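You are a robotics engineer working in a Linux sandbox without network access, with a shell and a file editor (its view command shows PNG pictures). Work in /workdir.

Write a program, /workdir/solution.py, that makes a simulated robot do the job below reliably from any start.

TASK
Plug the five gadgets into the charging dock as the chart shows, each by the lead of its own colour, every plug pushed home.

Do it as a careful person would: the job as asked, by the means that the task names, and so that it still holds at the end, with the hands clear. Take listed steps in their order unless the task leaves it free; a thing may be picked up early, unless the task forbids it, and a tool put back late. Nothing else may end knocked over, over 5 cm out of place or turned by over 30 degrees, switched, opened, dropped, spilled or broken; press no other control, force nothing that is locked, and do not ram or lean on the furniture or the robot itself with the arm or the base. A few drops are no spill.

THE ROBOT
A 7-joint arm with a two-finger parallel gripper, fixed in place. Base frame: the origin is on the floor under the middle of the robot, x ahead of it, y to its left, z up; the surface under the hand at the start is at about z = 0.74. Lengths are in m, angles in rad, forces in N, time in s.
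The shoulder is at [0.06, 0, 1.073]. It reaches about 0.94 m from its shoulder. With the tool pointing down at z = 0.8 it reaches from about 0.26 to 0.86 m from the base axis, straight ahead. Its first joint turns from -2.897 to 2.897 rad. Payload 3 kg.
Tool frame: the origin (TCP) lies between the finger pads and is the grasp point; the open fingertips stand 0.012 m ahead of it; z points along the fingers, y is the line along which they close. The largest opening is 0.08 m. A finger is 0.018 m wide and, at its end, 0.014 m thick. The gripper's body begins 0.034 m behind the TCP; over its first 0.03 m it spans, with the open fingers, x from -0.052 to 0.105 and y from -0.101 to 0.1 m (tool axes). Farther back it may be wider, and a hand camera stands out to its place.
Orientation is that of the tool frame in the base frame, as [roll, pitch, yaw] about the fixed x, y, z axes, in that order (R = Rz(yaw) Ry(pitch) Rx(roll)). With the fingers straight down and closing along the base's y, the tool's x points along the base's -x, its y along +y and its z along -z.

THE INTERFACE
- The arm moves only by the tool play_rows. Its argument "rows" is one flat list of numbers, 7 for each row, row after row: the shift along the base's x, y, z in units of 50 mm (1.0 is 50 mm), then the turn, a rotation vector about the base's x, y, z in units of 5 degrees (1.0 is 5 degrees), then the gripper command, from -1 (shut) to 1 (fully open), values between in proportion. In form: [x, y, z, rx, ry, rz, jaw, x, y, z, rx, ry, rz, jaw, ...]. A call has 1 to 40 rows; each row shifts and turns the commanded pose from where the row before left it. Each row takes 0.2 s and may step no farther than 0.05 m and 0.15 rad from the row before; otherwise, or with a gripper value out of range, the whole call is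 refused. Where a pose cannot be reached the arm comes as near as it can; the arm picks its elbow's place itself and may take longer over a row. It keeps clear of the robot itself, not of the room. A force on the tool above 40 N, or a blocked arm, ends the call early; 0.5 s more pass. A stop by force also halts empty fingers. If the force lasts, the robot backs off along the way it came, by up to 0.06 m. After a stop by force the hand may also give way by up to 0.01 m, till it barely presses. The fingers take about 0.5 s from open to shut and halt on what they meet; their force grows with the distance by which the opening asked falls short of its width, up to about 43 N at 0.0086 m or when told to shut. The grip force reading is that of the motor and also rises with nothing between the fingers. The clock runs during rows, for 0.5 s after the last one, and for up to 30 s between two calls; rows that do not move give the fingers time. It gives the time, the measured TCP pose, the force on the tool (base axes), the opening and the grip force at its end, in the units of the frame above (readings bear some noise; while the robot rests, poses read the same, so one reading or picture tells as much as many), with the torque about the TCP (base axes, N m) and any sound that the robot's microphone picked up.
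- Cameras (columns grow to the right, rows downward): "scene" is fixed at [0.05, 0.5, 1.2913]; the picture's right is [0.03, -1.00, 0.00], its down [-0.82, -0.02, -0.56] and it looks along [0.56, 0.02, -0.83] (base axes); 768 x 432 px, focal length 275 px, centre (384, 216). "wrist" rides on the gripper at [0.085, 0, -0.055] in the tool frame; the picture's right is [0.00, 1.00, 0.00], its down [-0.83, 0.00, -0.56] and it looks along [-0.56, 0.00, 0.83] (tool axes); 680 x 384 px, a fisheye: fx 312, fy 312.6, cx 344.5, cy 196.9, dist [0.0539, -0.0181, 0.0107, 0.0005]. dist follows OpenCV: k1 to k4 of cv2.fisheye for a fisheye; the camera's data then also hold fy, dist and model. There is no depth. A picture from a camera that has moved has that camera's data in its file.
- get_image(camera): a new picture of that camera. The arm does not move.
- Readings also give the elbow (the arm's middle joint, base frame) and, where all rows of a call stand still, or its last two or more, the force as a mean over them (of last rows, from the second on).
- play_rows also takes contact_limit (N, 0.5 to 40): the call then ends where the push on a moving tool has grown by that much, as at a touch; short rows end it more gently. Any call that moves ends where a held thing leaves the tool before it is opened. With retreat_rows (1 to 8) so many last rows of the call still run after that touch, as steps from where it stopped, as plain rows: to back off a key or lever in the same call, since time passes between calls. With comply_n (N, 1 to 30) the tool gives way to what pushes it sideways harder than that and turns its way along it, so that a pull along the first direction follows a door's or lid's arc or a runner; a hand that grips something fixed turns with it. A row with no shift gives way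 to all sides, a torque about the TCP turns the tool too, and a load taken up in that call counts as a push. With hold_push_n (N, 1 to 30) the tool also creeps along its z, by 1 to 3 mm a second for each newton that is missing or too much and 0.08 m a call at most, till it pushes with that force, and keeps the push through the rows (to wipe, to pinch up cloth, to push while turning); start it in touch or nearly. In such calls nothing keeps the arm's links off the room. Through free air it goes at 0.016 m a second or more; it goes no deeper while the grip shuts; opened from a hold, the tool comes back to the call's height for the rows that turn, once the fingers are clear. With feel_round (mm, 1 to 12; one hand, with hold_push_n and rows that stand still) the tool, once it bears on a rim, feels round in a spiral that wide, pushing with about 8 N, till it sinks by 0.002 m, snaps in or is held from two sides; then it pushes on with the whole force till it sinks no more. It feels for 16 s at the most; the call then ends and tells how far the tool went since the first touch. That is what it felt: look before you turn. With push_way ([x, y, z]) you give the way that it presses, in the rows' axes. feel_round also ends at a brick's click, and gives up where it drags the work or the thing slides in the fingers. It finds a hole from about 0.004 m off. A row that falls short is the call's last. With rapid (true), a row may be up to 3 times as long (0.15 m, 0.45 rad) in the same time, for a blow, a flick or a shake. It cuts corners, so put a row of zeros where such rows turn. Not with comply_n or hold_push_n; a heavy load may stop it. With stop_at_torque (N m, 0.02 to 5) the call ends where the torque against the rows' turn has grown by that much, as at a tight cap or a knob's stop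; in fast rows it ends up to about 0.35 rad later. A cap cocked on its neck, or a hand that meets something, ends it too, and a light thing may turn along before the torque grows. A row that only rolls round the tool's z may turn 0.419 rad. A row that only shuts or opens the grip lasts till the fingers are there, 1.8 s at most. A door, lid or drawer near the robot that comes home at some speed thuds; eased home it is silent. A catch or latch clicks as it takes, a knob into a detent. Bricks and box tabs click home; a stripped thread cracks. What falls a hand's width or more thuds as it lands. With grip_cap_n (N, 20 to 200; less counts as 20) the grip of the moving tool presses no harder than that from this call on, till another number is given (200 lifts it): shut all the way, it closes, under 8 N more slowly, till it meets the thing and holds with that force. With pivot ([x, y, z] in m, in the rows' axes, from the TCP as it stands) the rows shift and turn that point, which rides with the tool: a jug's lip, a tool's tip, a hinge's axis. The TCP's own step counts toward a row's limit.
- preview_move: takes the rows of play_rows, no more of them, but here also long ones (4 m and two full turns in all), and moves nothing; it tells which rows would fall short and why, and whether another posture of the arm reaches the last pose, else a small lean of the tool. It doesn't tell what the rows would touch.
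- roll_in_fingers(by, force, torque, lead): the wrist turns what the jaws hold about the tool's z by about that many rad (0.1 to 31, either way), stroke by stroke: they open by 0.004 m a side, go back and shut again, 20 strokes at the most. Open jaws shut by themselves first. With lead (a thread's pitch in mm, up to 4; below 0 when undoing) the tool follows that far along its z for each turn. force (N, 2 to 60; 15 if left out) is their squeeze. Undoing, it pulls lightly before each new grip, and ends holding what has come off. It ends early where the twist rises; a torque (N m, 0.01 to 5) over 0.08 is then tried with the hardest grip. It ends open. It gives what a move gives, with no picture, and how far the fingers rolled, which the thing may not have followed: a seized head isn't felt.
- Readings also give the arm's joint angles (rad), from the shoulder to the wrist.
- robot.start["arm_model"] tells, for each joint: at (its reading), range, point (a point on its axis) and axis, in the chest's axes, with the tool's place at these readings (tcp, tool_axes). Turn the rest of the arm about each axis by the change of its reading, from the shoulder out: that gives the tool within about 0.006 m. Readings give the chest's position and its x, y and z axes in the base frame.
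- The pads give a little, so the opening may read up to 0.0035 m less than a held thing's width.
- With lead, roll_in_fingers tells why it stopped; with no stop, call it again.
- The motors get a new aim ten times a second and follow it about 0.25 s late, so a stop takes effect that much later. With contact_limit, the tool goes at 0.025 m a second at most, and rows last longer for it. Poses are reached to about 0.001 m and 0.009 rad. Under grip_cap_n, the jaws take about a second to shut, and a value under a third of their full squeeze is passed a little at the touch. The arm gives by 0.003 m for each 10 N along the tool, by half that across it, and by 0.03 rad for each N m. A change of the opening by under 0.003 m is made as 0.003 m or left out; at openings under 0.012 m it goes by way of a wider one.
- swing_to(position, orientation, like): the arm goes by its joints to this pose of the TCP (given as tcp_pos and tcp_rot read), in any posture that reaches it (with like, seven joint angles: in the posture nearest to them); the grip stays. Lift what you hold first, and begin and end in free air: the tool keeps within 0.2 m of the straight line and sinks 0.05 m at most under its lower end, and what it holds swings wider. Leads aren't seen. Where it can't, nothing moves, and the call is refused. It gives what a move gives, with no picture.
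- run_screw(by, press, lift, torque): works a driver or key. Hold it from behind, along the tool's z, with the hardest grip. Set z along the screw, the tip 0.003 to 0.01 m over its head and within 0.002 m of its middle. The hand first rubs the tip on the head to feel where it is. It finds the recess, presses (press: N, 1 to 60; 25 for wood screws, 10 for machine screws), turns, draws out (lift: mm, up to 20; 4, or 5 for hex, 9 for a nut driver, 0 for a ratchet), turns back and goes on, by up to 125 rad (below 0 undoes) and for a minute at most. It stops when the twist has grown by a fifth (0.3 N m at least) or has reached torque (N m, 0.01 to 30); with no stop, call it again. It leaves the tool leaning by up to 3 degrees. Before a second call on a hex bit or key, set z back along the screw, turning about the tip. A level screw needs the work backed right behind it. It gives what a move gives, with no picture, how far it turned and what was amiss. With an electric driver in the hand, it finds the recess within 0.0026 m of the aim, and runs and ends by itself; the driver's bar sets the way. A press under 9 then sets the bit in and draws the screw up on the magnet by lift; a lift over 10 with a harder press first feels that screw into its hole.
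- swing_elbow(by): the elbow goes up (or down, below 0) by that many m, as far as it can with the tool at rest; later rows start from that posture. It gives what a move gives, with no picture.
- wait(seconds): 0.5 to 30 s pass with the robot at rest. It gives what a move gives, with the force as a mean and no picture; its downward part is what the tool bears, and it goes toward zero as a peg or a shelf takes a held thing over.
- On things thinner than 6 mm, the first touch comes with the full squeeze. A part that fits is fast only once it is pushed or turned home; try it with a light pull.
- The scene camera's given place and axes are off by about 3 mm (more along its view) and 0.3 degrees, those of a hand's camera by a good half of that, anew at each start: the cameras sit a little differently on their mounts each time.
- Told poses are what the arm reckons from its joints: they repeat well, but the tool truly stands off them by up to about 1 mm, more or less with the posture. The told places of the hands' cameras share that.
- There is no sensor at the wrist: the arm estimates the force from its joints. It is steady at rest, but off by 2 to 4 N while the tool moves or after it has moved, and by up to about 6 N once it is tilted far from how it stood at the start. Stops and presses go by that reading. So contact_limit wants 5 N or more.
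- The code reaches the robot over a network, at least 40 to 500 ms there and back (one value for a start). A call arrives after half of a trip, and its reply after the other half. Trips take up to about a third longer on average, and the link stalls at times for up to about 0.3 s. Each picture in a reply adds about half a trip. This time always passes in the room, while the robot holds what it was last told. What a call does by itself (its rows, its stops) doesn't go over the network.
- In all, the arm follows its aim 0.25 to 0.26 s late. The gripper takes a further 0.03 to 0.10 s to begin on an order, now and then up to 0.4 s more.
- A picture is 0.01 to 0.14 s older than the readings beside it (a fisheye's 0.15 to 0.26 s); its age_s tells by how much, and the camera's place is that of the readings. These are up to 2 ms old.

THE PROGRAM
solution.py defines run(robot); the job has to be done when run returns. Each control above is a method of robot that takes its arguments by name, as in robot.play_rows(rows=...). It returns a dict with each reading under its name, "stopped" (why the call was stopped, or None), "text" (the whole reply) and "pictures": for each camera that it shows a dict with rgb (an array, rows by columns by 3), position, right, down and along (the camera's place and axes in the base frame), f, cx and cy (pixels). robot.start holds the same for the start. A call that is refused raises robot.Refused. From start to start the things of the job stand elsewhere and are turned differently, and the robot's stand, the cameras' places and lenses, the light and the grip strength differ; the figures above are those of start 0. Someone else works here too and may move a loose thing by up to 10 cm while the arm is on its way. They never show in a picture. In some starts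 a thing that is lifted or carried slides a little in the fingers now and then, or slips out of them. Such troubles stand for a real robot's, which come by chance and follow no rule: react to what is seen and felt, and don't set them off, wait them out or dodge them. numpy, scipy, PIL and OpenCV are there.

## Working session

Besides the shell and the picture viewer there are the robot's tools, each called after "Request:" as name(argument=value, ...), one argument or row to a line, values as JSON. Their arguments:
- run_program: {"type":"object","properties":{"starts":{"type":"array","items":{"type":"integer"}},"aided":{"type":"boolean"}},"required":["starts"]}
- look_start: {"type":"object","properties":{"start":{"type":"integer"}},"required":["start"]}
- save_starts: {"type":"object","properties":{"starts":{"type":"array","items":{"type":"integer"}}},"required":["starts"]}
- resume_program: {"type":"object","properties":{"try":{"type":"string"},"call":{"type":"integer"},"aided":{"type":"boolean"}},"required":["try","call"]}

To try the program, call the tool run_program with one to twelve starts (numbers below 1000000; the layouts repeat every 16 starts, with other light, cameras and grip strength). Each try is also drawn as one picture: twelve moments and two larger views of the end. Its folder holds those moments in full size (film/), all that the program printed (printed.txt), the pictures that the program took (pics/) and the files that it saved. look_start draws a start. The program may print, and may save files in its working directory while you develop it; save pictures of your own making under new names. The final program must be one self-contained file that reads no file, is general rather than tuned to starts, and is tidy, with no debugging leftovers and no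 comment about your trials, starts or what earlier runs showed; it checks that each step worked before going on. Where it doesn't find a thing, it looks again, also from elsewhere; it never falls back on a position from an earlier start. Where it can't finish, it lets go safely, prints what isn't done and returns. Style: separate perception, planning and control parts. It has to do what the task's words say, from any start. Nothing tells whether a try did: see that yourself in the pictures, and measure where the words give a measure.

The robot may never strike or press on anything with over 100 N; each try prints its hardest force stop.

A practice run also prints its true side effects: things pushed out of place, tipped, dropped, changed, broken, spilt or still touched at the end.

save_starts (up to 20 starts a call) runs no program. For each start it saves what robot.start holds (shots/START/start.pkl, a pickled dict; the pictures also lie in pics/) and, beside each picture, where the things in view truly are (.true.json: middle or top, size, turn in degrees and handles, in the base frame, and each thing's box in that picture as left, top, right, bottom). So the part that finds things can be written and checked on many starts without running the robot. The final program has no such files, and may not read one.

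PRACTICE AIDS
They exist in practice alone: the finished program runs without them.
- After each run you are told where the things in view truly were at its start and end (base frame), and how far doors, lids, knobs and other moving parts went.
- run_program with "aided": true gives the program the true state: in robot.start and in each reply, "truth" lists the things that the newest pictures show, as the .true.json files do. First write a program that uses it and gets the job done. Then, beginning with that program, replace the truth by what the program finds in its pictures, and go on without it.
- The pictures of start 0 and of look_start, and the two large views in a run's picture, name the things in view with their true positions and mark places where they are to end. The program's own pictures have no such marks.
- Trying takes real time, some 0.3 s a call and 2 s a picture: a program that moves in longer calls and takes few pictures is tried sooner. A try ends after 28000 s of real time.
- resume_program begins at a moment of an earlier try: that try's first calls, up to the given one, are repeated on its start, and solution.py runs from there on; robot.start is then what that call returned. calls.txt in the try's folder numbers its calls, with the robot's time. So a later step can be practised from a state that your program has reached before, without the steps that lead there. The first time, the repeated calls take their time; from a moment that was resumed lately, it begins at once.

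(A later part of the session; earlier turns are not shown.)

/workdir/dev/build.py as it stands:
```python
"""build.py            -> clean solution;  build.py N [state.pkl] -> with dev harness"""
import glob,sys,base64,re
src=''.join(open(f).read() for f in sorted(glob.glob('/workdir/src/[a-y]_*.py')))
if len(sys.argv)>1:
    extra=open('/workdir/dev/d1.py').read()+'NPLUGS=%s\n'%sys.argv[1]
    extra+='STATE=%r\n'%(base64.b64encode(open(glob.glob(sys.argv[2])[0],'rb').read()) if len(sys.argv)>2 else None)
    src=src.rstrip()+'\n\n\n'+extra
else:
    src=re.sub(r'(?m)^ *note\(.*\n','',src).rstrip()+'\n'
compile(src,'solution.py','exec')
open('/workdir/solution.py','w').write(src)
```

```bash
cd /workdir; cat src/c_dock.py src/d_gadgets.py src/e_chart.py src/f_plugs.py src/g_grip.py
```

```text
def dock_template(step):
    """The dock from above (white top, dark slots, grey digits, dark surround) and where that holds."""
    grid = sheet(np.zeros(2), np.array([1.0, 0]), np.array([0, 1.0]), 0.108, 0.108, step)
    x, y = grid[..., 0], grid[..., 1]
    left, right, front, back = DOCK_TOP
    look = ((x > left) & (x < right) & (y > front) & (y < back)).astype(np.float32)
    for k in range(-2, 3):
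        look[(abs(x - k * SLOT_PITCH) < 0.0066) & (abs(y) < 0.0028)] = 0
        look[(abs(x - k * SLOT_PITCH) < 0.005) & (abs(y - DIGIT_ROW) < 0.009)] = 0.4
    mask = (x > left - 0.009) & (x < right + 0.009) & (y > front - 0.009) & (y < back + 0.009)
    return ((look - look[mask].mean()) * mask).astype(np.float32), mask.astype(np.float32)


def find_dock(view, around, reach):
    """The best match for the dock within reach of a point: a rough Site and the match's score."""
    step = 0.002
    centre = np.array([around[0], around[1], TABLE_Z + DOCK_HEIGHT])
    grid = sheet(centre, np.array([1.0, 0, 0]), np.array([0, 1.0, 0]), reach + 0.108, reach + 0.108, step)
    whiteness = np.log(view.sample(view.rgb, grid).min(2).astype(np.float32) + 15)
    look, mask = dock_template(step)
    half = look.shape[0] // 2

    def match(degrees):
        warp = cv2.getRotationMatrix2D((half, half), degrees, 1)
        t, m = (cv2.warpAffine(a, warp, a.shape) for a in (look, mask))
        total, squares = (cv2.matchTemplate(a, m, cv2.TM_CCORR) for a in (whiteness, whiteness ** 2))
        spread = np.maximum(squares - total ** 2 / m.sum(), 0) + 0.01 * m.sum()
        score = cv2.matchTemplate(whiteness, t, cv2.TM_CCORR) / np.sqrt(spread * (t * t).sum())
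        _, best, _, (i, j) = cv2.minMaxLoc(score)
        return best, degrees, i, j

    rough = max(match(a) for a in range(-180, 180, 3))[1]
    score, degrees, i, j = max(match(rough + a) for a in np.arange(-2, 2.1, 0.5))
    return Site(grid[j + half, i + half].copy(), np.radians(degrees)), score


def find_hole(view, guess, site, size, reach):
    """A dark hole of this size in a level top near guess: its middle's pixel and a score. None if unclear."""
    step, border = 0.00025, 0.0025
    half = np.array(size) / 2 + border
    grid = sheet(guess, site.along, site.back, half[0] + reach, half[1] + reach, step)
    if not view.shows(grid[[0, 0, -1, -1], [0, -1, 0, -1]]).all():
        return None
    offsets = sheet(np.zeros(2), np.array([1.0, 0]), np.array([0, 1.0]), half[0], half[1], step)
    look = np.clip((np.abs(offsets) - np.array(size) / 2).max(2) / 0.001 + 0.5, 0, 1).astype(np.float32)
    score = cv2.matchTemplate(view.sample(view.light, grid), look, cv2.TM_CCOEFF_NORMED)
    _, best, _, (i, j) = cv2.minMaxLoc(score)
    if best < 0.6 or not (0 < i < score.shape[1] - 1 and 0 < j < score.shape[0] - 1):
        return None
    weight = np.clip(score - 0.9 * best, 0, None)
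    rows, columns = np.indices(score.shape)
    i, j = (columns * weight).sum() / weight.sum(), (rows * weight).sum() / weight.sum()
    shift = (i - (score.shape[1] - 1) / 2) * site.along - (j - (score.shape[0] - 1) / 2) * site.back
    return view.project(guess + shift * step), best


def white_of(views, site):
    """The colour of the dock's top, between its slots."""
    spots = np.array([[site.at((k + 0.5) * SLOT_PITCH, b, DOCK_HEIGHT) for k in range(-2, 2)] for b in (-0.02, -0.01, 0)])
    seen = [v.sample(v.rgb, spots)[v.shows(spots)] for v in views]
    seen = np.concatenate(seen).astype(float)
    light = seen.mean(1)
    usable = (light > 0.6 * np.median(light)) & (seen.max(1) < 250)
    return np.median(seen[usable if usable.sum() > 5 else light > 0], 0)


def calibrate(views, site):
    """Fits the dock's frame and the wrist camera's mount to the slots in several views.

    Returns the site, the lens and the number of slot sightings that agree with them."""
    lens = Lens(white=white_of(views, site))

    def model(x):
        fitted = Lens(x[4:], lens.white)
        for view in views:
            view.use(fitted)
        return Site(x[:3], x[3]), fitted

    def errors(x):
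        fitted = model(x)[0]
        seen = [view.project(fitted.slot(k)) - pixel for view, k, pixel in sightings]
        return np.concatenate(seen + [[(fitted.table - TABLE_Z) / 0.0008], x[4:7] / 0.004, x[7:] / 0.007])

    x = np.r_[site.origin, site.yaw, np.zeros(6)]
    for reach in (0.007, 0.0025):
        site = model(x)[0]
        sightings = [(view, k, hole[0]) for view in views for k in range(1, 6)
                     if (hole := find_hole(view, site.slot(k), site, WIDE.hole, reach))]
        if len(sightings) < 6:
            return site, lens, 0
        x = least_squares(errors, x, x_scale=0.001, loss="soft_l1", f_scale=0.5).x
    agree = int((np.linalg.norm(errors(x)[:-7].reshape(-1, 2), axis=1) < 1.5).sum())
    return *model(x), agree


def find_socket(views, site, colour):
    """The socket in the top of the gadget of this colour, or None."""
    step, back = 0.001, 0.078
    best = (0.0, None)
    for height in np.arange(0.06, 0.15, 0.0015):
        grid = sheet(site.at(0, back, height), site.along, site.back, 0.2, 0.016, step)
        scores = []
        for view in views:
            paint, light = view.sample(view.colour(colour), grid), view.sample(view.light, grid)
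            rim_paint, rim_light = ((135 * cv2.blur(a, (15, 9)) - 55 * cv2.blur(a, (11, 5))) / 80 for a in (paint, light))
            scores.append(rim_paint ** 2 * np.clip(1 - cv2.blur(light, (5, 3)) / (rim_light + 0.01), 0, 1))
        score = np.sqrt(np.clip(scores, 0, None)).mean(0)
        score[:7], score[-7:] = 0, 0
        if score.max() > best[0]:
            best = (score.max(), grid[np.unravel_index(score.argmax(), score.shape)])
    if best[0] < 0.3:
        return None
    found = []
    for shape in (SMALL_FLAT, SMALL_ROUND):
        seen = [(view, *hole) for view in views if (hole := find_hole(view, best[1], site, shape.hole, 0.003))]
        if len(seen) >= 2:
            place, miss = meeting_point([s[0] for s in seen], [s[1] for s in seen])
            if miss < 0.0015:
                found.append((sum(s[2] for s in seen), Socket(place, shape)))
    return max(found, key=lambda f: f[0])[1] if found else None


def read_chart(view, bench):
    """The slot for each colour, from the order in which the chart's lines reach its drawn slots. None if unclear."""
    site = bench.site
    grid = sheet(site.at(0, 0.29, 0.13), site.along, unit(UP + 0.9 * site.back), 0.4, 0.22, 0.001)
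    free = ~view.covered_by(bench.coloured_things())
    grey = np.ptp(view.rgb / view.lens.white, axis=2) < 0.25 * view.light
    paper = (view.sample((grey & free & (view.light > 0.7)).astype(np.float32), grid) > 0.5).astype(np.uint8)
    paper = cv2.morphologyEx(cv2.morphologyEx(paper, cv2.MORPH_OPEN, disc(5)), cv2.MORPH_CLOSE, disc(25))
    outlines = cv2.findContours(paper, cv2.RETR_EXTERNAL, cv2.CHAIN_APPROX_SIMPLE)[0]
    if not outlines:
        return None
    page = cv2.fillConvexPoly(np.zeros_like(paper), cv2.convexHull(max(outlines, key=cv2.contourArea)), 1)
    page, ends = cv2.erode(page, disc(21)), {}
    for colour in COLOURS:
        ink = view.colour(colour) * free
        if colour == "pink":                    # the blurred edge of a red line looks pink
            ink = ink * (cv2.dilate(view.colour("red"), disc(5)) < 0.3)
        count, labels, stats, _ = cv2.connectedComponentsWithStats((view.sample(ink, grid) > 0.3) * page)
        rows, columns = np.nonzero(np.isin(labels, [k for k in range(1, count) if stats[k, cv2.CC_STAT_AREA] > 35]))
        if len(rows) == 0:
            return None
        ends[colour] = np.array([columns[rows > rows.max() - 4].mean(), rows.max()])
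    order = sorted(ends, key=lambda colour: ends[colour][0])
    steps = np.diff([ends[colour] for colour in order], axis=0)
    if np.linalg.norm(np.diff(steps, axis=0), axis=1).max() > 0.3 * steps[:, 0].mean():
        return None
    return {colour: number + 1 for number, colour in enumerate(order)}


WORST_MISFIT = 0.3


def outline_distance(pixels, corners):
    """How far pixels lie outside the convex outline of these corners; negative inside."""
    hull = corners[cv2.convexHull(corners.astype(np.float32), returnPoints=False)[:, 0]]
    edges = np.roll(hull, -1, 0) - hull
    normals = np.column_stack([edges[:, 1], -edges[:, 0]]) / (np.linalg.norm(edges, axis=1, keepdims=True) + 1e-9)
    return (pixels @ normals.T - (normals * hull).sum(1)).max(1)


class Patch:
    """The colour around a plug in one view, to be compared with the model of that plug."""

    def __init__(self, view, colour, plug, margin):
        self.view = view
        corners = view.project(np.vstack(plug.parts()))
        scale = view.focal[0] / np.linalg.norm(plug.centre - view.place)
        pad, stride = margin * scale, max(1, int(scale / 1400))
        low = np.maximum(corners.min(0) - pad, 0).astype(int)
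        high = np.maximum(np.minimum(corners.max(0) + pad, view.rgb.shape[1::-1]).astype(int), low)
        pixels = np.mgrid[low[0]:high[0]:stride, low[1]:high[1]:stride].reshape(2, -1).T
        self.pixels = pixels[outline_distance(pixels, corners) < pad]
        at = (self.pixels[:, 1], self.pixels[:, 0])
        self.seen = view.cover(colour)[at]
        body = (view.cover(colour) > 0.4).astype(np.uint8)
        under_a_cord = cv2.morphologyEx(body, cv2.MORPH_CLOSE, disc(int(0.003 * scale) * 2 + 1)) > body
        self.weight = np.where(under_a_cord[at], 0.3, 1.0)

    def model(self, plug):
        body, boot, tip = (np.clip(0.5 - outline_distance(self.pixels, self.view.project(part)) / 2.5, 0, 1)
                           for part in plug.parts())
        tip_in_front = (self.view.place - plug.centre) @ plug.axis > plug.shape.length / 2
        return np.maximum(body, boot) * (1 - tip * tip_in_front)

    def errors(self, plug):
        return (self.model(plug) - self.seen) * self.weight

    def misfit(self, plug):
        """The wrongly coloured area as a share of the plug's outline."""
        area = (self.model(plug) * self.weight).sum()
        return float((self.errors(plug) ** 2).sum() / area) if area > 20 else 9.0


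def fit_plug(views, colour, guess, spread, margin=0.005):
    """Fits a plug's pose to its colour in these views.

    spread tells how far it may be from the guess: along its own axes (m) and about them (rad), at the point
    by which it is held."""
    patches = [Patch(view, colour, guess, margin) for view in views]

    def pose(x):
        step = (x - 1) * spread
        axes = guess.axes @ turn(step[3:])
        return replace(guess, centre=guess.hold + guess.axes @ step[:3] + HOLD_BEHIND * axes[:, 0], axes=axes)

    def errors(x):
        plug = pose(x)
        return np.concatenate([0.5 * patch.errors(plug) for patch in patches] + [x - 1])

    plug = pose(least_squares(errors, np.ones(6), diff_step=0.01, max_nfev=15, ftol=1e-3).x)
    return replace(plug, misfit=float(np.mean([patch.misfit(plug) for patch in patches])))


def lying(shape, place, heading, table, on_edge=False):
    """A plug that lies on the table under place."""
    x = level(heading)
    centre = np.array([place[0], place[1], table + (shape.width if on_edge else shape.thickness) / 2])
    return Plug(shape, centre, np.column_stack([x, np.cross(UP, x), UP]), on_edge)


def ways_to_lie(shape):
    return [False] if shape.width == shape.thickness else [False, True]


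def table_paint(view, bench, colour, step):
    """Where this colour shows, as if it all lay on the table: a grid of points and a mask."""
    site = bench.site
    grid = sheet(site.at(0, -0.07, 0.004), site.along, site.back, 0.48, 0.2, step)
    loose = np.maximum(view.cover(colour), view.thin(colour)) * ~view.covered_by(bench.coloured_things())
    return grid, (view.sample(loose, grid) > 0.4).astype(np.uint8)


def thick_spots(view, bench, colour):
    """Where this colour is thicker than a cord: the middle and the direction of each spot."""
    step = 0.0005
    grid, paint = table_paint(view, bench, colour, step)
    thick = cv2.morphologyEx(cv2.morphologyEx(paint, cv2.MORPH_CLOSE, disc(11)), cv2.MORPH_OPEN, disc(15))
    count, labels, stats, _ = cv2.connectedComponentsWithStats(thick)
    spots = [grid[labels == k] for k in range(1, count) if 70e-6 < stats[k, cv2.CC_STAT_AREA] * step ** 2 < 1500e-6]
    return [(points.mean(0), np.linalg.eigh(np.cov(points.T))[1][:, 2]) for points in spots]


def find_plugs(views, bench, colour, shapes):
    """The loose plugs of this colour and of these shapes: the best fit for each shape that is seen."""
    spots = [(view, *spot) for view in views for spot in thick_spots(view, bench, colour)]
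    spots.sort(key=lambda s: np.linalg.norm(s[0].place - s[1]))
    fits = []
    for k, (view, place, direction) in enumerate(spots):
        if all(np.linalg.norm(place - earlier[1]) > 0.012 for earlier in spots[:k]):
            poses = [lying(shape, place, sign * direction, bench.site.table, on_edge)
                     for shape in shapes for sign in (1, -1) for on_edge in ways_to_lie(shape)]
            fits += [(k, fit_plug([view], colour, pose, (0.004, 0.002, 0.001, 0.05, 0.07, 0.1), 0.007)) for pose in poses]
    choices = [[(-1 - i, None)] + [fit for fit in fits if fit[1].shape == shape] for i, shape in enumerate(shapes)]
    distinct = (choice for choice in itertools.product(*choices) if len({k for k, _ in choice}) == len(shapes))
    best = min(distinct, key=lambda choice: sum(plug.misfit if plug else WORST_MISFIT for _, plug in choice))
    return {plug.shape: plug for _, plug in best if plug}


def refit_lying(views, bench, colour, plug):
    """A plug's pose from closer views, whether it lies flat or on edge."""
    poses = [lying(plug.shape, plug.centre, plug.axis, bench.site.table, on_edge) for on_edge in ways_to_lie(plug.shape)]
    return min((fit_plug(views, colour, pose, (0.003, 0.003, 0.002, 0.06, 0.1, 0.1)) for pose in poses), key=lambda p: p.misfit)


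def follow_cord(views, bench, colour, plug):
    """Pieces of the cord that lie on the table, from this plug on, each with its distance along the cord."""
    views = sorted(views, key=lambda view: np.linalg.norm(view.place - plug.centre))
    points, second = (grid[paint > 0] for grid, paint in (table_paint(view, bench, colour, 0.001) for view in views[:2]))
    place, way, distance, pieces = plug.centre - 0.016 * plug.axis, -level(plug.axis), 0.016, []
    while distance < 0.22:
        offsets = (points - place) * (1, 1, 0)
        lengths = np.linalg.norm(offsets, axis=1)
        ahead = offsets[(lengths > 0.005) & (lengths < 0.014) & (offsets @ way > 0.7 * lengths)]
        if len(ahead) < 4:
            break
        step = ahead.mean(0)
        place, way, distance = place + step, unit(step), distance + np.linalg.norm(step)
        if np.linalg.norm((second - place)[:, :2], axis=1).min(initial=1.0) < 0.005:
            pieces.append((lying(CORD, place - HOLD_BEHIND * way, -way, bench.site.table), distance))
    return pieces


def clutter(views, bench):
    """Points on the leads that lie about, each from the view that is nearest to it."""
    points = []
    for view, colour in itertools.product(views, COLOURS):
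        grid, paint = table_paint(view, bench, colour, 0.001)
        thick = cv2.morphologyEx(paint, cv2.MORPH_OPEN, disc(7))
        found = (grid + 0.005 * thick[..., None] * UP)[::2, ::2][paint[::2, ::2] > 0]
        distances = [np.linalg.norm(found - other.place, axis=1) for other in views]
        points.append(found[np.argmin(distances, 0) == views.index(view)])
    return np.vstack(points)


def crossings_over(views, bench, colour, plug):
    """How often the lead of this plug passes under other leads."""
    view = min(views, key=lambda v: np.linalg.norm(v.place - plug.centre))
    grid, own = table_paint(view, bench, colour, 0.001)
    others = np.max([table_paint(view, bench, other, 0.001)[1] for other in COLOURS if other != colour], 0)
    heaps = cv2.connectedComponents(own | cv2.dilate(others, disc(7)))[1]
    under_plug = heaps[np.linalg.norm(grid - plug.centre, axis=2) < 0.008].max()
    areas = cv2.connectedComponentsWithStats(own * (heaps == under_plug))[2][1:, cv2.CC_STAT_AREA]
    return int((areas > 40).sum()) - 1


def slid(grip, across=0.0, along=0.0, angle=0.0):
    """A held plug after it has slid and turned between the pads."""
    axes = turn([0, angle, 0]) @ grip.axes
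    hold = grip.hold + along * grip.axis + across * np.cross([0, 1.0, 0], grip.axis)
    return replace(grip, centre=hold + HOLD_BEHIND * axes[:, 0], axes=axes)


def facing(plug, eye):
    """The normal of the held plug's side that is turned to the camera."""
    return plug.axes[:, 2] * np.sign((eye - plug.centre) @ plug.axes[:, 2])


class Shoulder:
    """The line of sight past the end of a held plug's body, where its colour gives way to the metal."""

    def __init__(self, view, pose, colour, grip):
        plug, self.ray = grip.carried(*pose), None
        steps = np.arange(-0.014, 0.014, 0.0001)
        line = plug.centre + (plug.shape.length / 2 + steps[:, None]) * plug.axis + plug.height / 2 * facing(plug, view.place)
        strip = line[:, None] + np.linspace(-0.001, 0.001, 7)[:, None] * plug.axes[:, 1]
        coloured = view.sample(view.colour(colour), strip).mean(1)
        drop = np.convolve(coloured, np.r_[-np.ones(30), np.ones(30)] / 30, "same")[30:-30]
        if drop.max() < 0.5:
            return
        k = 30 + int(drop.argmax())
        paint = view.sample((view.rgb / view.lens.white).astype(np.float32), strip).mean(1) @ (np.array(COLOURS[colour]) - 1 / 3)
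        for _ in range(2):
            body, metal = paint[max(k - 20, 0):k - 10].mean(), paint[k + 10:k + 20].mean()
            end = k - 10.5 + np.clip((paint[k - 10:k + 10] - metal) / (body - metal), 0, 1).sum()
            k = int(np.clip(round(end), 20, len(steps) - 21))
        self.eye = (view.place - pose[0]) @ pose[1]
        self.ray = unit(line[0] + end * 0.0001 * plug.axis - view.place) @ pose[1]

    def miss(self, grip):
        """How far the body of this plug ends beyond that line."""
        radius = 0.0012
        corner = grip.centre + (grip.shape.length / 2 - radius) * grip.axis + (grip.height / 2 - radius) * facing(grip, self.eye)
        return (corner - self.eye) @ unit(grip.axis - (grip.axis @ self.ray) * self.ray) + radius


def centred(view, pose, colour, grip):
    """The grip, with its place across the fingers as the camera sees it against the table."""
    plug, reach = grip.carried(*pose), grip.shape.diagonal / 2 + 0.0015
    offsets = np.linspace(-reach, reach, 81)
    line = plug.centre + (plug.shape.length / 2 - np.array([[0.003], [0.004], [0.005]])) * plug.axis
    cover = view.sample(view.cover(colour), line[:, None] + offsets[:, None] * pose[1][:, 1]).mean(0) + 1e-6
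    centre = grip.centre.copy()
    centre[1] = np.clip(centre[1] + cover @ offsets / cover.sum(), -0.0007, 0.0007)
    return replace(grip, centre=centre)


def fit_grip(grip, spread, errors):
    """The way that the plug sits between the pads, within spread (across, along, angle), by these weighted errors."""
    x = least_squares(lambda x: np.r_[x, errors(slid(grip, *(x * spread)))], np.zeros(3)).x
    return slid(grip, *(x * spread))


def locate_hole(grip, spread, shoulder, touched, guess, sighting):
    """The grip and the hole's place together: from the plug's shoulder, a touch beside the hole and a sighting of it."""
    def model(x):
        return slid(grip, *(x[:3] * spread)), guess + 0.0007 * x[3:]

    def errors(x):
        held, hole = model(x)
        seen = (sighting[0].project(hole) - sighting[1]) / 0.5 if sighting else []
        return np.r_[x, shoulder.miss(held) / 0.00015, (held.carried(*touched).bottom - hole[2]) / 0.00015, seen]

    return model(least_squares(errors, np.zeros(6)).x)
```

```bash
cd /workdir; cat src/m_kin.py src/n_room.py src/o_plan.py; cat dev/lib.py dev/last.py
```

```text
# ======================================================================================================
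# Planning
# ======================================================================================================

class Kinematics:
    """The arm's joints, from the model that the robot tells."""

    def __init__(self, start):
        model, chest = start["arm_model"], np.array(start["chest axes"], float).T
        origin = np.array(start["chest position"], float)
        self.rest, self.limits = np.array(model["at"]), np.array(model["range"])
        self.axes = np.array([unit(chest @ a) for a in model["axis"]])
        self.points = np.array(model["point"]) @ chest.T + origin
        self.tcp, self.tool = chest @ model["tcp"] + origin, chest @ np.array(model["tool_axes"]).T

    def forward(self, joints):
        """The TCP, the tool's axes, and each joint's axis and a point on it."""
        r, t, axes, points = np.eye(3), np.zeros(3), [], []
        steps = Rotation.from_rotvec(self.axes * (joints - self.rest)[:, None]).as_matrix()
        for axis, point, step in zip(self.axes, self.points, steps):
            axes.append(r @ axis)
            points.append(r @ point + t)
            t, r = t + r @ (point - step @ point), r @ step
        return r @ self.tcp + t, r @ self.tool, np.array(axes), np.array(points)

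    def plain_posture(self, position, axes):
        """Elbow up, facing the position, with the last joint turned the way that its range allows."""
        offset = position - self.points[0]
        joints = np.array([np.arctan2(offset[1], offset[0]), 0.4, 0, 1.9, 0, 0.85, 0])
        flat, heading = self.forward(joints)[1], level(axes[:, 0])
        middle = self.limits[6].mean()
        twist = np.arctan2(heading @ flat[:, 1], heading @ flat[:, 0])
        joints[6] = (twist - middle + np.pi) % (2 * np.pi) - np.pi + middle
        return joints

    def solve(self, position, axes):
        """Joint angles near the plain posture that reach this pose, or None."""
        low, high = self.limits[:, 0] + 0.06, self.limits[:, 1] - 0.06
        joints = np.clip(self.plain_posture(position, axes), low, high)
        for _ in range(40):
            tcp, tool, joint_axes, points = self.forward(joints)
            error = np.r_[position - tcp, 0.3 * turn_between(tool, axes)]
            if np.linalg.norm(error) < 5e-4:
                return joints
            jacobian = np.vstack([np.cross(joint_axes, tcp - points).T, 0.3 * joint_axes.T])
            for _ in range(3):
                step = jacobian.T @ np.linalg.solve(jacobian @ jacobian.T + 2e-4 * np.eye(6), error)
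                stuck = ((joints <= low) & (step < 0)) | ((joints >= high) & (step > 0))
                if not stuck.any():
                    break
                jacobian[:, stuck] = 0
            joints = np.clip(joints + step * min(1.0, 0.3 / max(np.abs(step).max(), 1e-9)), low, high)
        return None

    def heading_change(self, from_position, from_axes, to_position, to_axes):
        """The turn about the vertical between two poses, the way round that the last joint can go."""
        a, b = self.plain_posture(from_position, from_axes), self.plain_posture(to_position, to_axes)
        return (b[0] - a[0]) - (b[6] - a[6])

    def line(self, start, goal, step=0.03):
        """Poses on the straight way from one pose to another, at most a row apart."""
        (p0, r0), (p1, r1) = start, goal
        swing = self.heading_change(p0, r0, p1, r1)
        rest = turn_between(r0, turn(-swing * UP) @ r1)
        count = int(max(1, np.ceil(np.linalg.norm(p1 - p0) / step), np.ceil((abs(swing) + np.linalg.norm(rest)) / 0.13)))
        return [(p0 + (p1 - p0) * s, turn(swing * s * UP) @ turn(rest * s) @ r0) for s in np.arange(1, count + 1) / count]

    def reaches(self, *poses):
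        return all(self.solve(*pose) is not None for pose in poses)


# The hand in the tool's axes: palm, the box behind it, camera and wrist, each by a low and a high corner.
HAND = np.array([[[-0.032, -0.101, -0.11], [0.032, 0.101, -0.034]], [[-0.052, -0.045, -0.13], [0.0, 0.045, -0.045]],
                 [[0.03, -0.025, -0.11], [0.106, 0.025, -0.048]], [[-0.05, -0.05, -0.26], [0.05, 0.05, -0.11]]])
HAND_CORNERS = np.array([corner for box in HAND for corner in itertools.product(*box.T)])
WRIST_CAMERA = np.array([0.085, 0.0, -0.055])
FINGER_ENDS = np.array([[-0.009, 0.0, 0.012], [0.009, 0.0, 0.012]])


def finger_boxes(opening):
    inner, outer = opening / 2, opening / 2 + 0.017
    return np.array([[[-0.009, inner, -0.034], [0.009, outer, 0.012]], [[-0.009, -outer, -0.034], [0.009, -inner, 0.012]]])


def box_distance(points, boxes):
    """How far each point is from the nearest of these boxes; negative inside."""
    beyond = np.abs(points[:, None] - boxes.mean(1)) - (boxes[:, 1] - boxes[:, 0]) / 2
    return (np.linalg.norm(np.maximum(beyond, 0), axis=2) + np.minimum(beyond.max(2), 0)).min(1)


def box_surface(box):
    """Points on the top and the sides of a box."""
    step = 0.007 if np.prod(box[1] - box[0]) < 0.002 else 0.03
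    points = np.stack(np.meshgrid(*[np.linspace(a, b, int((b - a) / step) + 2) for a, b in box.T]), -1).reshape(-1, 3)
    return points[(points == box[1]).any(1) | (points == box[0])[:, :2].any(1)]


class Room:
    """What the hand has to keep off: the fixed things, the table, and if it can, the leads that lie about."""

    def __init__(self, bench, loose=np.zeros((0, 3))):
        self.site, self.loose, self.boxes = bench.site, loose, np.array(bench.boxes())
        surface = np.vstack([box_surface(box) for box in self.boxes])
        self.fixed = self.site.at(0, 0, 0) + surface @ np.array([self.site.along, self.site.back, UP])

    def clearance(self, pose, opening):
        """The hand's distance from the fixed things and, fingers apart, from the table."""
        position, axes = pose
        near = self.fixed[np.linalg.norm(self.fixed - (position - 0.1 * axes[:, 2]), axis=1) < 0.19]
        gaps = box_distance((near - position) @ axes, np.vstack([HAND, finger_boxes(opening)]))
        return min(gaps.min(initial=1.0), (position[2] + HAND_CORNERS @ axes[2]).min() - self.site.table)

    def plug_clearance(self, plug):
        return box_distance(self.site.local(np.vstack(plug.parts())), self.boxes).min()

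    def in_the_way(self, pose, boxes, margin):
        """How many points of the leads lie within a margin of these boxes of the tool."""
        position, axes = pose
        near = self.loose[np.linalg.norm(self.loose - position, axis=1) < 0.16]
        return int((box_distance((near - position) @ axes, boxes) < margin).sum())

    def overlook(self, place, radius):
        """Forgets the bits of lead round a place: they are what is being taken."""
        self.loose = self.loose[np.linalg.norm(self.loose - place, axis=1) > radius]

    def crowding(self, place, radius):
        return int((np.linalg.norm((self.loose - place)[:, :2], axis=1) < radius).sum())


def viewpoint(place, heading, lean):
    """The tool's pose that puts the wrist camera at this place. It looks straight down at a lean of 34."""
    axes = tool_axes(heading, lean)
    return place - axes @ WRIST_CAMERA, axes


def raised(pose, by):
    return pose[0] + by * UP, pose[1]


def plan_route(room, kinematics, start, goal, opening, lowest, held=None):
    """Up, across and down, as low as the room allows but with the TCP at least this high: the corners of the way."""
    for height in room.site.table + np.arange(lowest, 0.4, 0.02):
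        rise, fall = (raised(pose, max(0.0, height - pose[0][2])) for pose in (start, goal))
        across = kinematics.line(rise, fall, 0.02)
        limit = min(0.008, room.clearance(rise, opening), room.clearance(fall, opening))
        if limit <= 0 or any(room.clearance(pose, opening) < limit for pose in across):
            continue
        carried = [held.carried(*pose) for pose in across] if held else []
        if all(room.plug_clearance(plug) > 0.006 and plug.tip[2] > room.site.table + 0.008 for plug in carried):
            return [rise, fall, goal]
    return None


TAKE_LEAN = 46.0                # the hand's lean over a lying plug; its back just clears the table
PROP_ANGLE = 9.0                # how far from upright a plug stands when it is set on its tip
PROP_FORCE = 14.0               # how hard it is pressed on the table then
FEEL_ANGLE = 50.0               # how far from upright it is when its place in the fingers is felt for
PLAY = 0.004                    # between each finger and the plug, as the hand comes down round it
CAGE = 0.002                    # the same, while the hand shifts its hold
TETHER = 0.22                   # how far from its seated end a lead's other end is worked on


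def hold_angle(grip):
    """How far a held plug points away from the fingers' direction, toward the camera, in degrees."""
    return np.degrees(np.arctan2(grip.axis[0], grip.axis[2]))


def fingers_at(place, heading, lean, floor):
    """The tool's pose with the fingers' lowest edge over a place, at the height of floor."""
    axes = tool_axes(heading, lean)
    lowest = FINGER_ENDS[0 if lean > 0 else 1] if abs(lean) > 5 else FINGER_ENDS.mean(0)
    return np.array([place[0], place[1], floor]) - axes @ lowest, axes


def holding_pose(grip, plug):
    """The tool's pose that puts the held plug where this one is."""
    axes = plug.axes @ grip.axes.T
    return plug.centre - axes @ grip.centre, axes


def upright_pose(grip, tip, heading, tilt=0.0):
    """The tool's pose that puts the held plug's tip at this place, tilted from upright toward heading."""
    axes = tool_axes(heading, tilt - hold_angle(grip))
    return tip - axes @ grip.tip, axes


@dataclass
class Grasp:
    """A way to take a lying plug. Unless it is final, the plug is only moved by it and then taken anew."""
    pose: tuple
    opening: float
    final: bool


def plan_grasp(room, kinematics, plug):
    """The best way to take a lying plug, or None."""
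    underside = max(room.site.table, plug.centre[2] - plug.height / 2 - 0.001)
    if plug.shape == CORD:
        options, floors, shifts = [], (0.0,), (0.0,)
    else:
        options, floors, shifts = [(0, TAKE_LEAN, 0, 0.001, 0)], (0.001, 0.004), (0, 0.006, 0.012)
    for lean, twist, floor, shift in itertools.product((0, 20, -20), (0, 20, -20, 35, -35, 180, 160, -160, 145, -145), floors, shifts):
        askew = min(abs(twist), 180 - abs(twist))
        cost = 2 + abs(lean) / 10 + 600 * floor + 150 * abs(shift - (askew > 0) * 0.006) + askew / 10 + 3 * (abs(twist) > 90)
        options.append((cost, lean, twist, floor, shift))

    def grasp(lean, twist, floor, shift):
        heading, askew = turn(np.radians(twist) * UP) @ plug.axis, np.radians(twist)
        opening = plug.shape.diagonal / abs(np.cos(askew)) + 0.018 * abs(np.tan(askew)) + 2 * PLAY
        return Grasp(fingers_at(plug.hold + shift * plug.axis, heading, lean, underside + floor), opening, lean == TAKE_LEAN)

    def extra_cost(budget, *option):
        way = grasp(*option)
        cost = min(30, room.in_the_way(way.pose, finger_boxes(way.opening + 0.002), 0.001) + room.in_the_way(way.pose, HAND, 0.001) / 4) / 2
        if cost < budget and min(room.clearance(raised(way.pose, h), way.opening) for h in (0, 0.02, 0.05)) > 0.003 \
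                and kinematics.reaches(way.pose, raised(way.pose, 0.05)):
            return cost
        return None

    best = cheapest(sorted(options), extra_cost)
    return best and grasp(*best)


def plan_tow(room, kinematics, plug, cord, anchor):
    """How to draw a plug into the open by its cord: the grasp on the cord and where to take it, or None."""
    site = room.site
    for piece, distance in cord[1:]:
        room.overlook(piece.hold, 0.012)
        if grasp := plan_grasp(room, kinematics, piece):
            break
    else:
        return None
    options = []
    for along, back in itertools.product(np.arange(-0.26, 0.27, 0.02), (-0.15, -0.17, -0.19)):
        place = site.at(along, back, 0)
        to_plug = (plug.centre - place) * (1, 1, 0)
        if anchor is None or np.linalg.norm((place - anchor)[:2]) < LEAD_LENGTH - 0.08 - distance:
            towed = place + min(distance, np.linalg.norm(to_plug)) * unit(to_plug)
            options.append((max(site.local(towed)[1], -0.13) + 0.1 * np.linalg.norm(to_plug), place, unit(to_plug)))
    for _, place, way in sorted(options, key=lambda option: option[0]):
        pose = fingers_at(place, way * np.sign(way @ grasp.pose[1][:, 0]), 0, site.table + 0.004)
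        if room.clearance(pose, 0.02) > 0.005 and kinematics.reaches(pose):
            return grasp, pose
    return None


def plan_rake(room, kinematics, plug):
    """How the shut fingers can draw a plug out into the open: their first and last pose, or None."""
    underside = max(room.site.table, plug.centre[2] - plug.height / 2 - 0.001)
    for behind, degrees, lean in itertools.product((0.014, 0.0), (0, 25, -25, 50, -50), (-20, -10, 0)):
        heading = room.site.heading(degrees)
        floor = underside + (0.0035 if behind else plug.height - 0.002)
        first = fingers_at(plug.centre - behind * heading, heading, lean, floor)
        last = (first[0] + max(0.05, room.site.local(plug.centre)[1] + 0.135) * heading, first[1])
        way = [raised(first, 0.04), first] + kinematics.line(first, last, 0.015)
        if min(room.clearance(pose, 0) for pose in way) > 0.002 and kinematics.reaches(first, last):
            return first, last
    return None


def work_spots(room, near, heading, anchor):
    """Places and headings on the table's free front, the nearest and least turned first."""
    site, spots = room.site, []
    for along, back in itertools.product(np.arange(-0.24, 0.25, 0.02), (-0.09, -0.11, -0.13, -0.15, -0.17)):
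        place = site.at(along, back, 0)
        if anchor is None or np.linalg.norm((place - anchor)[:2]) < TETHER:
            for degrees in range(-105, 106, 15):
                turned = np.degrees(np.arccos(np.clip(site.heading(degrees) @ level(heading), -1, 1)))
                cost = np.linalg.norm((place - near)[:2]) / 0.04 + turned / 40 + abs(degrees) / 120
                spots.append((cost, place, site.heading(degrees)))
    return sorted(spots, key=lambda spot: spot[0])


def cheapest(options, extra_cost):
    """Of options sorted by a first cost, the one with the least whole cost. extra_cost gives None to rule one out."""
    best = (np.inf, None)
    for cost, *option in options:
        if cost >= best[0]:
            break
        extra = extra_cost(best[0] - cost, *option)
        if extra is not None and cost + extra < best[0]:
            best = (cost + extra, option)
    return best[1]


def plan_lay_down(room, kinematics, grip, pose, anchor):
    """Where to lay a held plug so that the leaning hand has room round it: the plug as it will lie, or None."""
    plug, opening = grip.carried(*pose), grip.shape.diagonal + 2 * CAGE

    def extra_cost(budget, place, heading):
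        laid = lying(plug.shape, place, heading, room.site.table, plug.on_edge)
        poses = [fingers_at(laid.hold, heading, lean, room.site.table + 0.001) for lean in (0, TAKE_LEAN)]
        poses.append(holding_pose(grip, laid))
        cost = sum(room.crowding(place + s * heading, 0.016) for s in (-0.02, 0, 0.02)) / 3
        cost += room.in_the_way(poses[1], finger_boxes(opening), 0.006) / 2 + room.in_the_way(poses[1], HAND, 0.002) / 8
        if cost < budget and min(room.clearance(pose, opening) for pose in poses) > 0.006 and kinematics.reaches(*poses):
            return cost
        return None

    spot = cheapest(work_spots(room, plug.centre, plug.axis, anchor), extra_cost)
    return spot and lying(plug.shape, *spot, room.site.table, plug.on_edge)


def plan_pivot(room, kinematics, grip, pose, anchor, tilt):
    """Where to set a held plug on its tip to turn it in the fingers: the tool's pose, or None."""
    def extra_cost(budget, place, heading):
        first = upright_pose(grip, place, heading, tilt)
        last = (first[0] + 0.022 * heading - 0.003 * UP, first[1])
        feeling = upright_pose(slid(grip, angle=np.radians(-2 * tilt)), place, heading, FEEL_ANGLE)
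        cost = room.crowding(place, 0.016) / 2 + (room.in_the_way(first, HAND, 0.002) + room.in_the_way(last, HAND, 0.002)) / 8
        if cost < budget and min(room.clearance(p, grip.across) for p in (first, raised(last, 0.003), raised(feeling, -0.004))) > 0.002 \
                and kinematics.reaches(first, last, raised(first, 0.03), feeling):
            return cost
        return None

    spot = cheapest(work_spots(room, grip.carried(*pose).centre, pose[1][:, 0], anchor), extra_cost)
    return spot and upright_pose(grip, *spot, tilt)


def plan_put_down(room, kinematics, grip, pose, anchor):
    """Where to let go of a held plug so that it comes to lie on the free table: the tool's pose, or None."""
    def release(place, heading):
        axes = tool_axes(heading, min(30.0, 90 - hold_angle(grip)))
        lowest = min((np.vstack(grip.parts() + [FINGER_ENDS]) @ axes[2]))
        return place - (axes @ grip.centre) * (1, 1, 0) + (0.003 - lowest) * UP, axes

    def extra_cost(budget, place, heading):
        cost, pose = room.crowding(place, 0.03) / 5, release(place, heading)
        return cost if cost < budget and room.clearance(pose, 0.04) > 0.005 and kinematics.reaches(pose) else None

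    spot = cheapest(work_spots(room, grip.carried(*pose).centre, pose[1][:, 0], anchor), extra_cost)
    return spot and release(*spot)


def plan_insertion(room, kinematics, grip, socket):
    """The heading with which the hand has most room to put the held plug into this socket, or None."""
    if grip.shape == SMALL_ROUND:
        choices = (0, -30, 30, -60, 60, -90, 90)
    else:
        choices = (-90, 90) if grip.on_edge else (0,)
    options = []
    for degrees in choices:
        heading = room.site.heading(degrees)
        home, over = (upright_pose(grip, socket.place + h * UP, heading) for h in (-grip.shape.tip, 0.03))
        gap = room.clearance(home, grip.across + 2 * CAGE)
        if gap > 0.002 and kinematics.reaches(home, over):
            options.append((min(gap, 0.008) - abs(degrees) * 1e-5, degrees))
    return room.site.heading(max(options)[1]) if options else None


def best_hold_angle(room, kinematics, grip, socket, square):
    """The angle in the fingers that does for this socket with the least turning and some to spare, or None.

    A plug that may be askew between the pads has to be turned by some degrees: that squares it."""
    @functools.cache
    def works(angle):
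        return plan_insertion(room, kinematics, slid(grip, angle=np.radians(angle - now)), socket) is not None

    now = hold_angle(grip)
    if square and works(now):
        return now
    for spare in (4, 2, 0):
        for angle in range(26, 1, -2):
            if abs(angle - now) > (2 if square else 7) and all(works(angle + off) for off in (0, spare, -spare)):
                return angle
    return None


class TapSearch:
    """Where a hole may be, after taps that missed it. Offsets are across and along the camera's line of sight."""

    def __init__(self, window, doubt):
        self.window = np.array(window)
        self.grid = np.stack(np.meshgrid(*[np.arange(-0.005, 0.00501, 0.0002)] * 2), -1)
        spread = (self.grid / doubt) ** 2
        self.belief = np.exp(-spread.sum(2) / 2) + 0.03 * np.exp(-spread.sum(2) / 12)

    def _finds(self, offset):
        return np.exp(-(((self.grid - offset) / self.window) ** 4).sum(2))

    def missed(self, offset):
        self.belief = self.belief * (1 - 0.85 * self._finds(offset))

    def next(self):
        chance = cv2.filter2D(self.belief, -1, self._finds(np.zeros(2)), borderType=cv2.BORDER_CONSTANT)
        return self.grid[np.unravel_index(chance.argmax(), chance.shape)]


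import sys,glob,json,pickle,cv2,numpy as np,os
from mont import mont
np.set_printoptions(precision=4,suppress=True,linewidth=200)
_src=''.join(open(f).read() for f in sorted(glob.glob('/workdir/src/[a-y]_*.py')))
open('/workdir/dev/_all.py','w').write(_src)
from _all import *
def loadv(path,lens=None):
    p=json.load(open(path[:-4]+'.json')); p['rgb']=cv2.imread(path)[...,::-1].copy(); return View(p,lens)
def pics(run,cam='wrist'): return sorted(glob.glob(glob.glob(f'/workdir/runs/{run}*')[0]+f'/pics/*_{cam}.png'),key=lambda p:int(p.split('/')[-1].split('_')[0]))
PAL={'red':(0,0,255),'green':(0,255,0),'blue':(255,60,0),'pink':(255,100,255),'yellow':(0,255,255)}
def colmap(v):
    o=np.repeat((v.light*60)[...,None],3,2)
    for k,c in PAL.items(): m=v.colour(k)[...,None]; o=o*(1-m)+m*np.array(c)
    return o.clip(0,255).astype(np.uint8)
def bright(v): return np.ascontiguousarray((v.rgb/v.lens.white*230).clip(0,255).astype(np.uint8)[...,::-1])
def draw(im,v,plug,col=(255,255,255),k=1):
    for part in plug.parts():
        h=cv2.convexHull((v.project(part)*k*16+(k-1)*8).astype(np.int32)); cv2.polylines(im,[h],True,col,1,cv2.LINE_AA,4)
def crop(v,plug,size=0.07,out=220,im=None,plugs=None):
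    c=v.project(plug.centre); s=size/2*v.focal[0]/np.linalg.norm(plug.centre-v.place); k=out/2/s
    M=np.array([[k,0,out/2-k*c[0]],[0,k,out/2-k*c[1]]]); o=cv2.warpAffine(bright(v) if im is None else im,M,(out,out),flags=cv2.INTER_CUBIC)
    for pl in ([plug] if plugs is None else plugs):
      for part in pl.parts():
        h=cv2.convexHull(((v.project(part)*k+M[:,2])*16).astype(np.int32)); cv2.polylines(o,[h],True,(255,255,255),1,cv2.LINE_AA,4)
    return o
def name(s): return 'W' if s==WIDE else 'r' if s==SMALL_ROUND else 's'
def cal(r):
    o,y,m,w=pickle.load(open(glob.glob(f'/workdir/runs/{r}')[0]+'/cal.pkl','rb'))[:4]; return Site(o,y),Lens(m,w)
DOCKS={0:(0.473,0.501,-45),1:(0.367,0.535,-45),2:(0.402,0.57,-45),3:(0.474,0.571,-45),7:(0.508,0.465,-45),9:(0.508,0.536,-45),10:(0.367,0.466,-45),13:(0.472,0.361,-45),15:(0.638,-0.08,-90)}
def fake(k):
    x,y,a=DOCKS[k]; site=Site(np.array([x,y,0.7736]),np.radians(a))
    b=Bench(site,{c:Socket(site.at(d,0.079,h),SMALL_ROUND if c=='red' else SMALL_FLAT) for c,d,h in zip(COLOURS,[-.156,-.078,0,.078,.156],[.1126,.0926,.1078,.1057,.1197])})
    return b,Kinematics(pickle.load(open(f'/workdir/shots/{k}/start.pkl','rb')))
def fakegrip(shape,a,edge=False):
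    ax=np.array([np.sin(np.radians(a)),0,np.cos(np.radians(a))]); y=np.array([0,-1.,0])
    return Plug(shape,np.array([-0.0068,0,0.0096])+HOLD_BEHIND*ax,np.column_stack([ax,y,np.cross(ax,y)]),edge)
import cv2,glob,numpy as np,sys
from mont import mont
run,cols,idx=sys.argv[1],int(sys.argv[2]),[int(v) for v in sys.argv[3:]]
f=sorted(glob.glob(glob.glob(f'../runs/{run}*')[0]+'/pics/*.png'))
ims=[]
for k in idx:
    p=f[k] if k<0 else [q for q in f if int(q.split('/')[-1].split('_')[0])==k][0]
    i=cv2.imread(p)
    if 'scene' in p: i=cv2.resize(i[90:320,200:608],(680,384),interpolation=cv2.INTER_CUBIC)
    i=np.clip(i*min(2.5,110/i.mean()),0,255).astype(np.uint8); cv2.putText(i,p.split('/')[-1][:4],(5,20),0,0.6,(0,255,255),1); ims.append(i)
mont(ims,cols,'a.png')
```

```bash
cd /workdir/dev; python3 build.py 10 '../runs/031*/state343.pkl'; ls ../runs/031*/ ; cat ../runs/031*/log.txt | grep -v -e stroked -e "\] push" | tail -30
```

```text
cal.pkl
calls.txt
film
film.png
log.txt
pics
printed.txt
solution.py
state200.pkl
state293.pkl
state343.pkl
state354.pkl
state364.pkl
state374.pkl
[254 t424] grip sE a=32.7 yaw=0.3 hold[-5.2  0.7  8.5] tip[ 9.8  0.8 31.9] m0.00 hole [-2.2  0.2  1.9]
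[258 t429] tap [-0. -0.] [0. 0.] 2.7mm 2.40
[265 t437] tap [-0.  -1.2] [ 0.3 -1. ] 2.7mm 1.70
[272 t446] tap [-0.   1.2] [-0.3  0.8] 2.6mm 2.40
[279 t455] tap [0.2 1.6] [0.4 1.9] 2.8mm 1.20
[286 t463] tap [-0.2 -1.4] [-0.5 -1.3] 2.0mm 1.20
[301 t484] next pink W [-186.1 -107.9    4.4] hd99 p0 m0.07
[304 t495] over W [-186.1 -107.5    4.9] hd99 p-1 m0.04 True 46.01 25.3mm
[307 t500] shut W a=43.9 yaw=0.4 hold[-6.4 -0.1  9.3] tip[17.   0.2 33.6] m0.00 14.9mm 43.30
[309 t501]    truth hold~ [ 1.9  0.1 16.8] tilt 90 lean 46.12 foot [0.74, 0.749]
[309 t501]    cam [84.55, 0.23, -54.91] [-0.5631, 0.0023, 0.8264]
[309 t501] along -0.3mm
[309 t501] grip W a=43.9 yaw=0.4 hold[-6.2  0.6  9.5] tip[17.2  0.9 33.8] m0.00
[311 t508] touch -0.2mm
[324 t524]    truth hold~ [-2.3  0.3 18.2] tilt 50 lean 24.06 foot [0.746, 0.782]
[324 t524]    cam [84.18, 0.26, -54.63] [-0.5616, 0.001, 0.8274]
[324 t524] pivoted W a=25.8 yaw=0.4 hold[-7.   0.5  8.1] tip[ 7.7  0.8 38.5] m0.00 14.9mm [ 0.  -0.  -0.3  0.6]
[327 t538]    truth hold~ [-2.9  0.3 17.7] tilt 1 lean -25.78 foot [0.815, 0.86]
[327 t538]    cam [85.55, 0.14, -54.88] [-0.5613, 0.0012, 0.8276]
[327 t538] hover -0.9mm 0.95 [ 0.8  0.5 -0.   2.2  0.1  0.  -0.1]
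[329 t541] touch -0.9mm 0.70
[329 t541] grip W a=26.7 yaw=0.4 hold[-5.6  0.5  7.9] tip[ 9.5  0.8 38.1] m0.00 hole [-0.1  0.3 -0.4]
[333 t546] tap [-0. -0.] [-0.3 -0.1] -0.1mm 5.30
[335 t549] tap [-0.   1.2] [-0.1  1. ] 2.0mm 2.30
[350 t567] next pink s [-149.3   14.5    4. ] hd-142 p0 m0.09
[350 t567] SETBACK the hand has no room round the plug
[360 t583] next pink s [-148.8   14.3    4.1] hd-143 p0 m0.10
[360 t583] SETBACK the hand has no room round the plug
[370 t599] next pink s [-149.1   14.2    4. ] hd-142 p0 m0.08
[370 t599] SETBACK the hand has no room round the plug
```

Request:
resume_program(
  try="031_start0",
  call=343,
)

```text
start 0: the program ran to its end; ended at 803 s after 140 calls; force stops 0; side effects: none; picture: runs/034_start0/film.png
truly, at the start (base frame, m): red lead middle [0.278, 0.75, 0.742]; wide red plug middle [0.317, 0.641, 0.744], turned 37.0 degrees; small red plug middle [0.354, 0.662, 0.745], turned -69.0 degrees; green lead middle [0.581, 0.187, 0.742]; wide green plug middle [0.497, 0.266, 0.744], turned -110.0 degrees; small green plug middle [0.532, 0.29, 0.744], turned 124.0 degrees; blue lead middle [0.259, 0.536, 0.743]; wide blue plug middle [0.318, 0.437, 0.744], turned 20.0 degrees; small blue plug middle [0.348, 0.467, 0.744], turned -56.0 degrees; pink lead middle [0.187, 0.64, 0.742]; wide pink plug middle [0.267, 0.556, 0.744], turned -26.0 degrees; small pink plug middle [0.291, 0.591, 0.744], turned -36.0 degrees; yellow lead middle [0.561, 0.315, 0.742]; wide yellow plug middle [0.45, 0.351, 0.744], turned 142.0 degrees; small yellow plug middle [0.474, 0.385, 0.744], turned 143.0 degrees; music player middle [0.529, 0.557, 0.798], turned -45.0 degrees
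truly, at the end (base frame, m): red lead middle [0.23, 0.692, 0.742]; wide red plug middle [0.27, 0.576, 0.744], turned 110.0 degrees; small red plug middle [0.354, 0.659, 0.745], turned -9.0 degrees; green lead middle [0.431, 0.591, 0.82]; wide green plug middle [0.425, 0.549, 0.785], turned 43.0 degrees; small green plug middle [0.473, 0.613, 0.846], turned -132.0 degrees; blue lead middle [0.475, 0.549, 0.837]; wide blue plug middle [0.473, 0.501, 0.785], turned 46.0 degrees; small blue plug middle [0.529, 0.558, 0.861], turned 45.0 degrees; pink lead middle [0.582, 0.451, 0.831]; wide pink plug middle [0.521, 0.453, 0.785], turned 47.0 degrees; small pink plug middle [0.585, 0.502, 0.859], turned 44.0 degrees; yellow lead middle [0.562, 0.318, 0.742]; wide yellow plug middle [0.449, 0.352, 0.744], turned 96.0 degrees; small yellow plug middle [0.474, 0.385, 0.744], turned 150.0 degrees; pocket torch middle [0.639, 0.447, 0.804], turned -45.0 degrees
SETBACK the plug had to be drawn out into the open first
SETBACK the plug is not seen in the fingers
SETBACK the hand has no room at the socket
SETBACK the hand has no room at the socket
seated 6
```

```bash
cd /workdir/dev; cat ../runs/034*/log.txt | grep -v -e stroked -e "\] push"; ls ../runs/034*/pics | head -80 | tr '\n' ' '
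```

```text
[352 t568] next pink s [-148.9   13.9    4.1] hd-143 p0 m0.11
[352 t568] tow [-66.1 -68.8  12. ] [ 120. -170.   16.] 22
[356 t584] cord 1.4mm
[357 t595] SETBACK the plug had to be drawn out into the open first
[368 t608] next pink s [  57.1 -178.7    4.1] hd-49 p0 m0.08
[371 t618] over s [  56.  -179.     5.5] hd-48 p-0 m0.07 True 45.94 21.5mm
[374 t623] shut s a=44.0 yaw=-0.3 hold[-7.3  0.  11.1] tip[11.9 -0.1 31. ] m0.00 11.0mm 43.40
[376 t624] along -0.4mm
[376 t624] grip s a=44.0 yaw=-0.3 hold[-7.1  0.7 11.4] tip[12.2  0.6 31.3] m0.00
[378 t630] touch -1.5mm
[390 t644] pivoted s a=23.0 yaw=-0.3 hold[-7.4  0.7  9.9] tip[ 3.4  0.6 35.5] m0.00 11.0mm [-0.2 -0.6 -1.2  0.2]
[393 t656] hover -0.0mm 0.95 [ 0.5  0.6  0.3  1.9 -0.3  0.4  0.2]
[395 t660] touch -0.2mm -0.50
[395 t660] grip s a=23.1 yaw=-0.3 hold[-7.4  0.7  9.9] tip[ 3.5  0.6 35.5] m0.00 hole [-0.4 -0.1 -0.2]
[399 t664] tap [-0. -0.] [-0.  -0.4] 0.7mm 4.40
[414 t683] next red W [-210.1  -11.9    4.2] hd75 p-0 m0.03
[417 t694] over W [-211.9  -12.1    1.8] hd75 p1 m0.04 False -0.38 41.8mm
[420 t699] shut W a=90.3 yaw=0.0 hold[-4.5  0.   8.9] tip[29.2  0.   8.8] m0.00 15.1mm 43.20
[426 t714] shut WE a=44.3 yaw=-0.1 hold[-3.3  0.   9.7] tip[20.3 -0.1 33.8] m0.00 0.7mm 42.60
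[428 t714] SETBACK the plug is not seen in the fingers
[439 t730] next red W [-204.3  -88.6    4.2] hd88 p-0 m0.05
[442 t740] over W [-204.3  -88.     3.8] hd89 p-1 m0.04 True 46.03 25.3mm
[445 t745] shut W a=43.9 yaw=-0.2 hold[-5.9  0.   8.3] tip[17.5 -0.1 32.7] m0.00 14.9mm 42.80
[447 t746] along -0.5mm
[447 t746] grip W a=43.9 yaw=-0.2 hold[-5.6  0.7  8.7] tip[17.8  0.6 33. ] m0.00
[447 t746] SETBACK the hand has no room at the socket
[461 t766] next red W [-198.4 -130.4    4.2] hd78 p-0 m0.05
[464 t776] over W [-198.5 -129.9    4.1] hd77 p-0 m0.03 True 46.03 25.3mm
[467 t782] shut W a=43.8 yaw=0.2 hold[-7.2 -0.  10.5] tip[16.2  0.1 34.8] m0.00 14.9mm 42.80
[469 t782] along -0.5mm
[469 t782] grip W a=43.8 yaw=0.2 hold[-6.9  0.6 10.8] tip[16.5  0.7 35.1] m0.00
[469 t782] SETBACK the hand has no room at the socket
387_wrist.json 387_wrist.png 391_wrist.json 391_wrist.png 395_wrist.json 395_wrist.png 401_wrist.json 401_wrist.png 402_scene.json 402_scene.png 408_wrist.json 408_wrist.png 411_wrist.json 411_wrist.png 414_wrist.json 414_wrist.png 419_wrist.json 419_wrist.png 434_wrist.json 434_wrist.png 437_wrist.json 437_wrist.png 455_wrist.json 455_wrist.png 459_wrist.json 459_wrist.png 462_wrist.json 462_wrist.png 474_wrist.json 474_wrist.png 475_wrist.json 475_wrist.png 476_scene.json 476_scene.png 482_wrist.json 482_wrist.png 485_wrist.json 485_wrist.png 488_wrist.json 488_wrist.png 493_wrist.json 493_wrist.png 494_wrist.json 494_wrist.png 495_scene.json 495_scene.png 504_wrist.json 504_wrist.png 507_wrist.json 507_wrist.png 510_wrist.json 510_wrist.png 515_wrist.json 515_wrist.png 516_wrist.json 516_wrist.png 517_scene.json 517_scene.png 526_wrist.json 526_wrist.png 529_wrist.json 529_wrist.png 
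```

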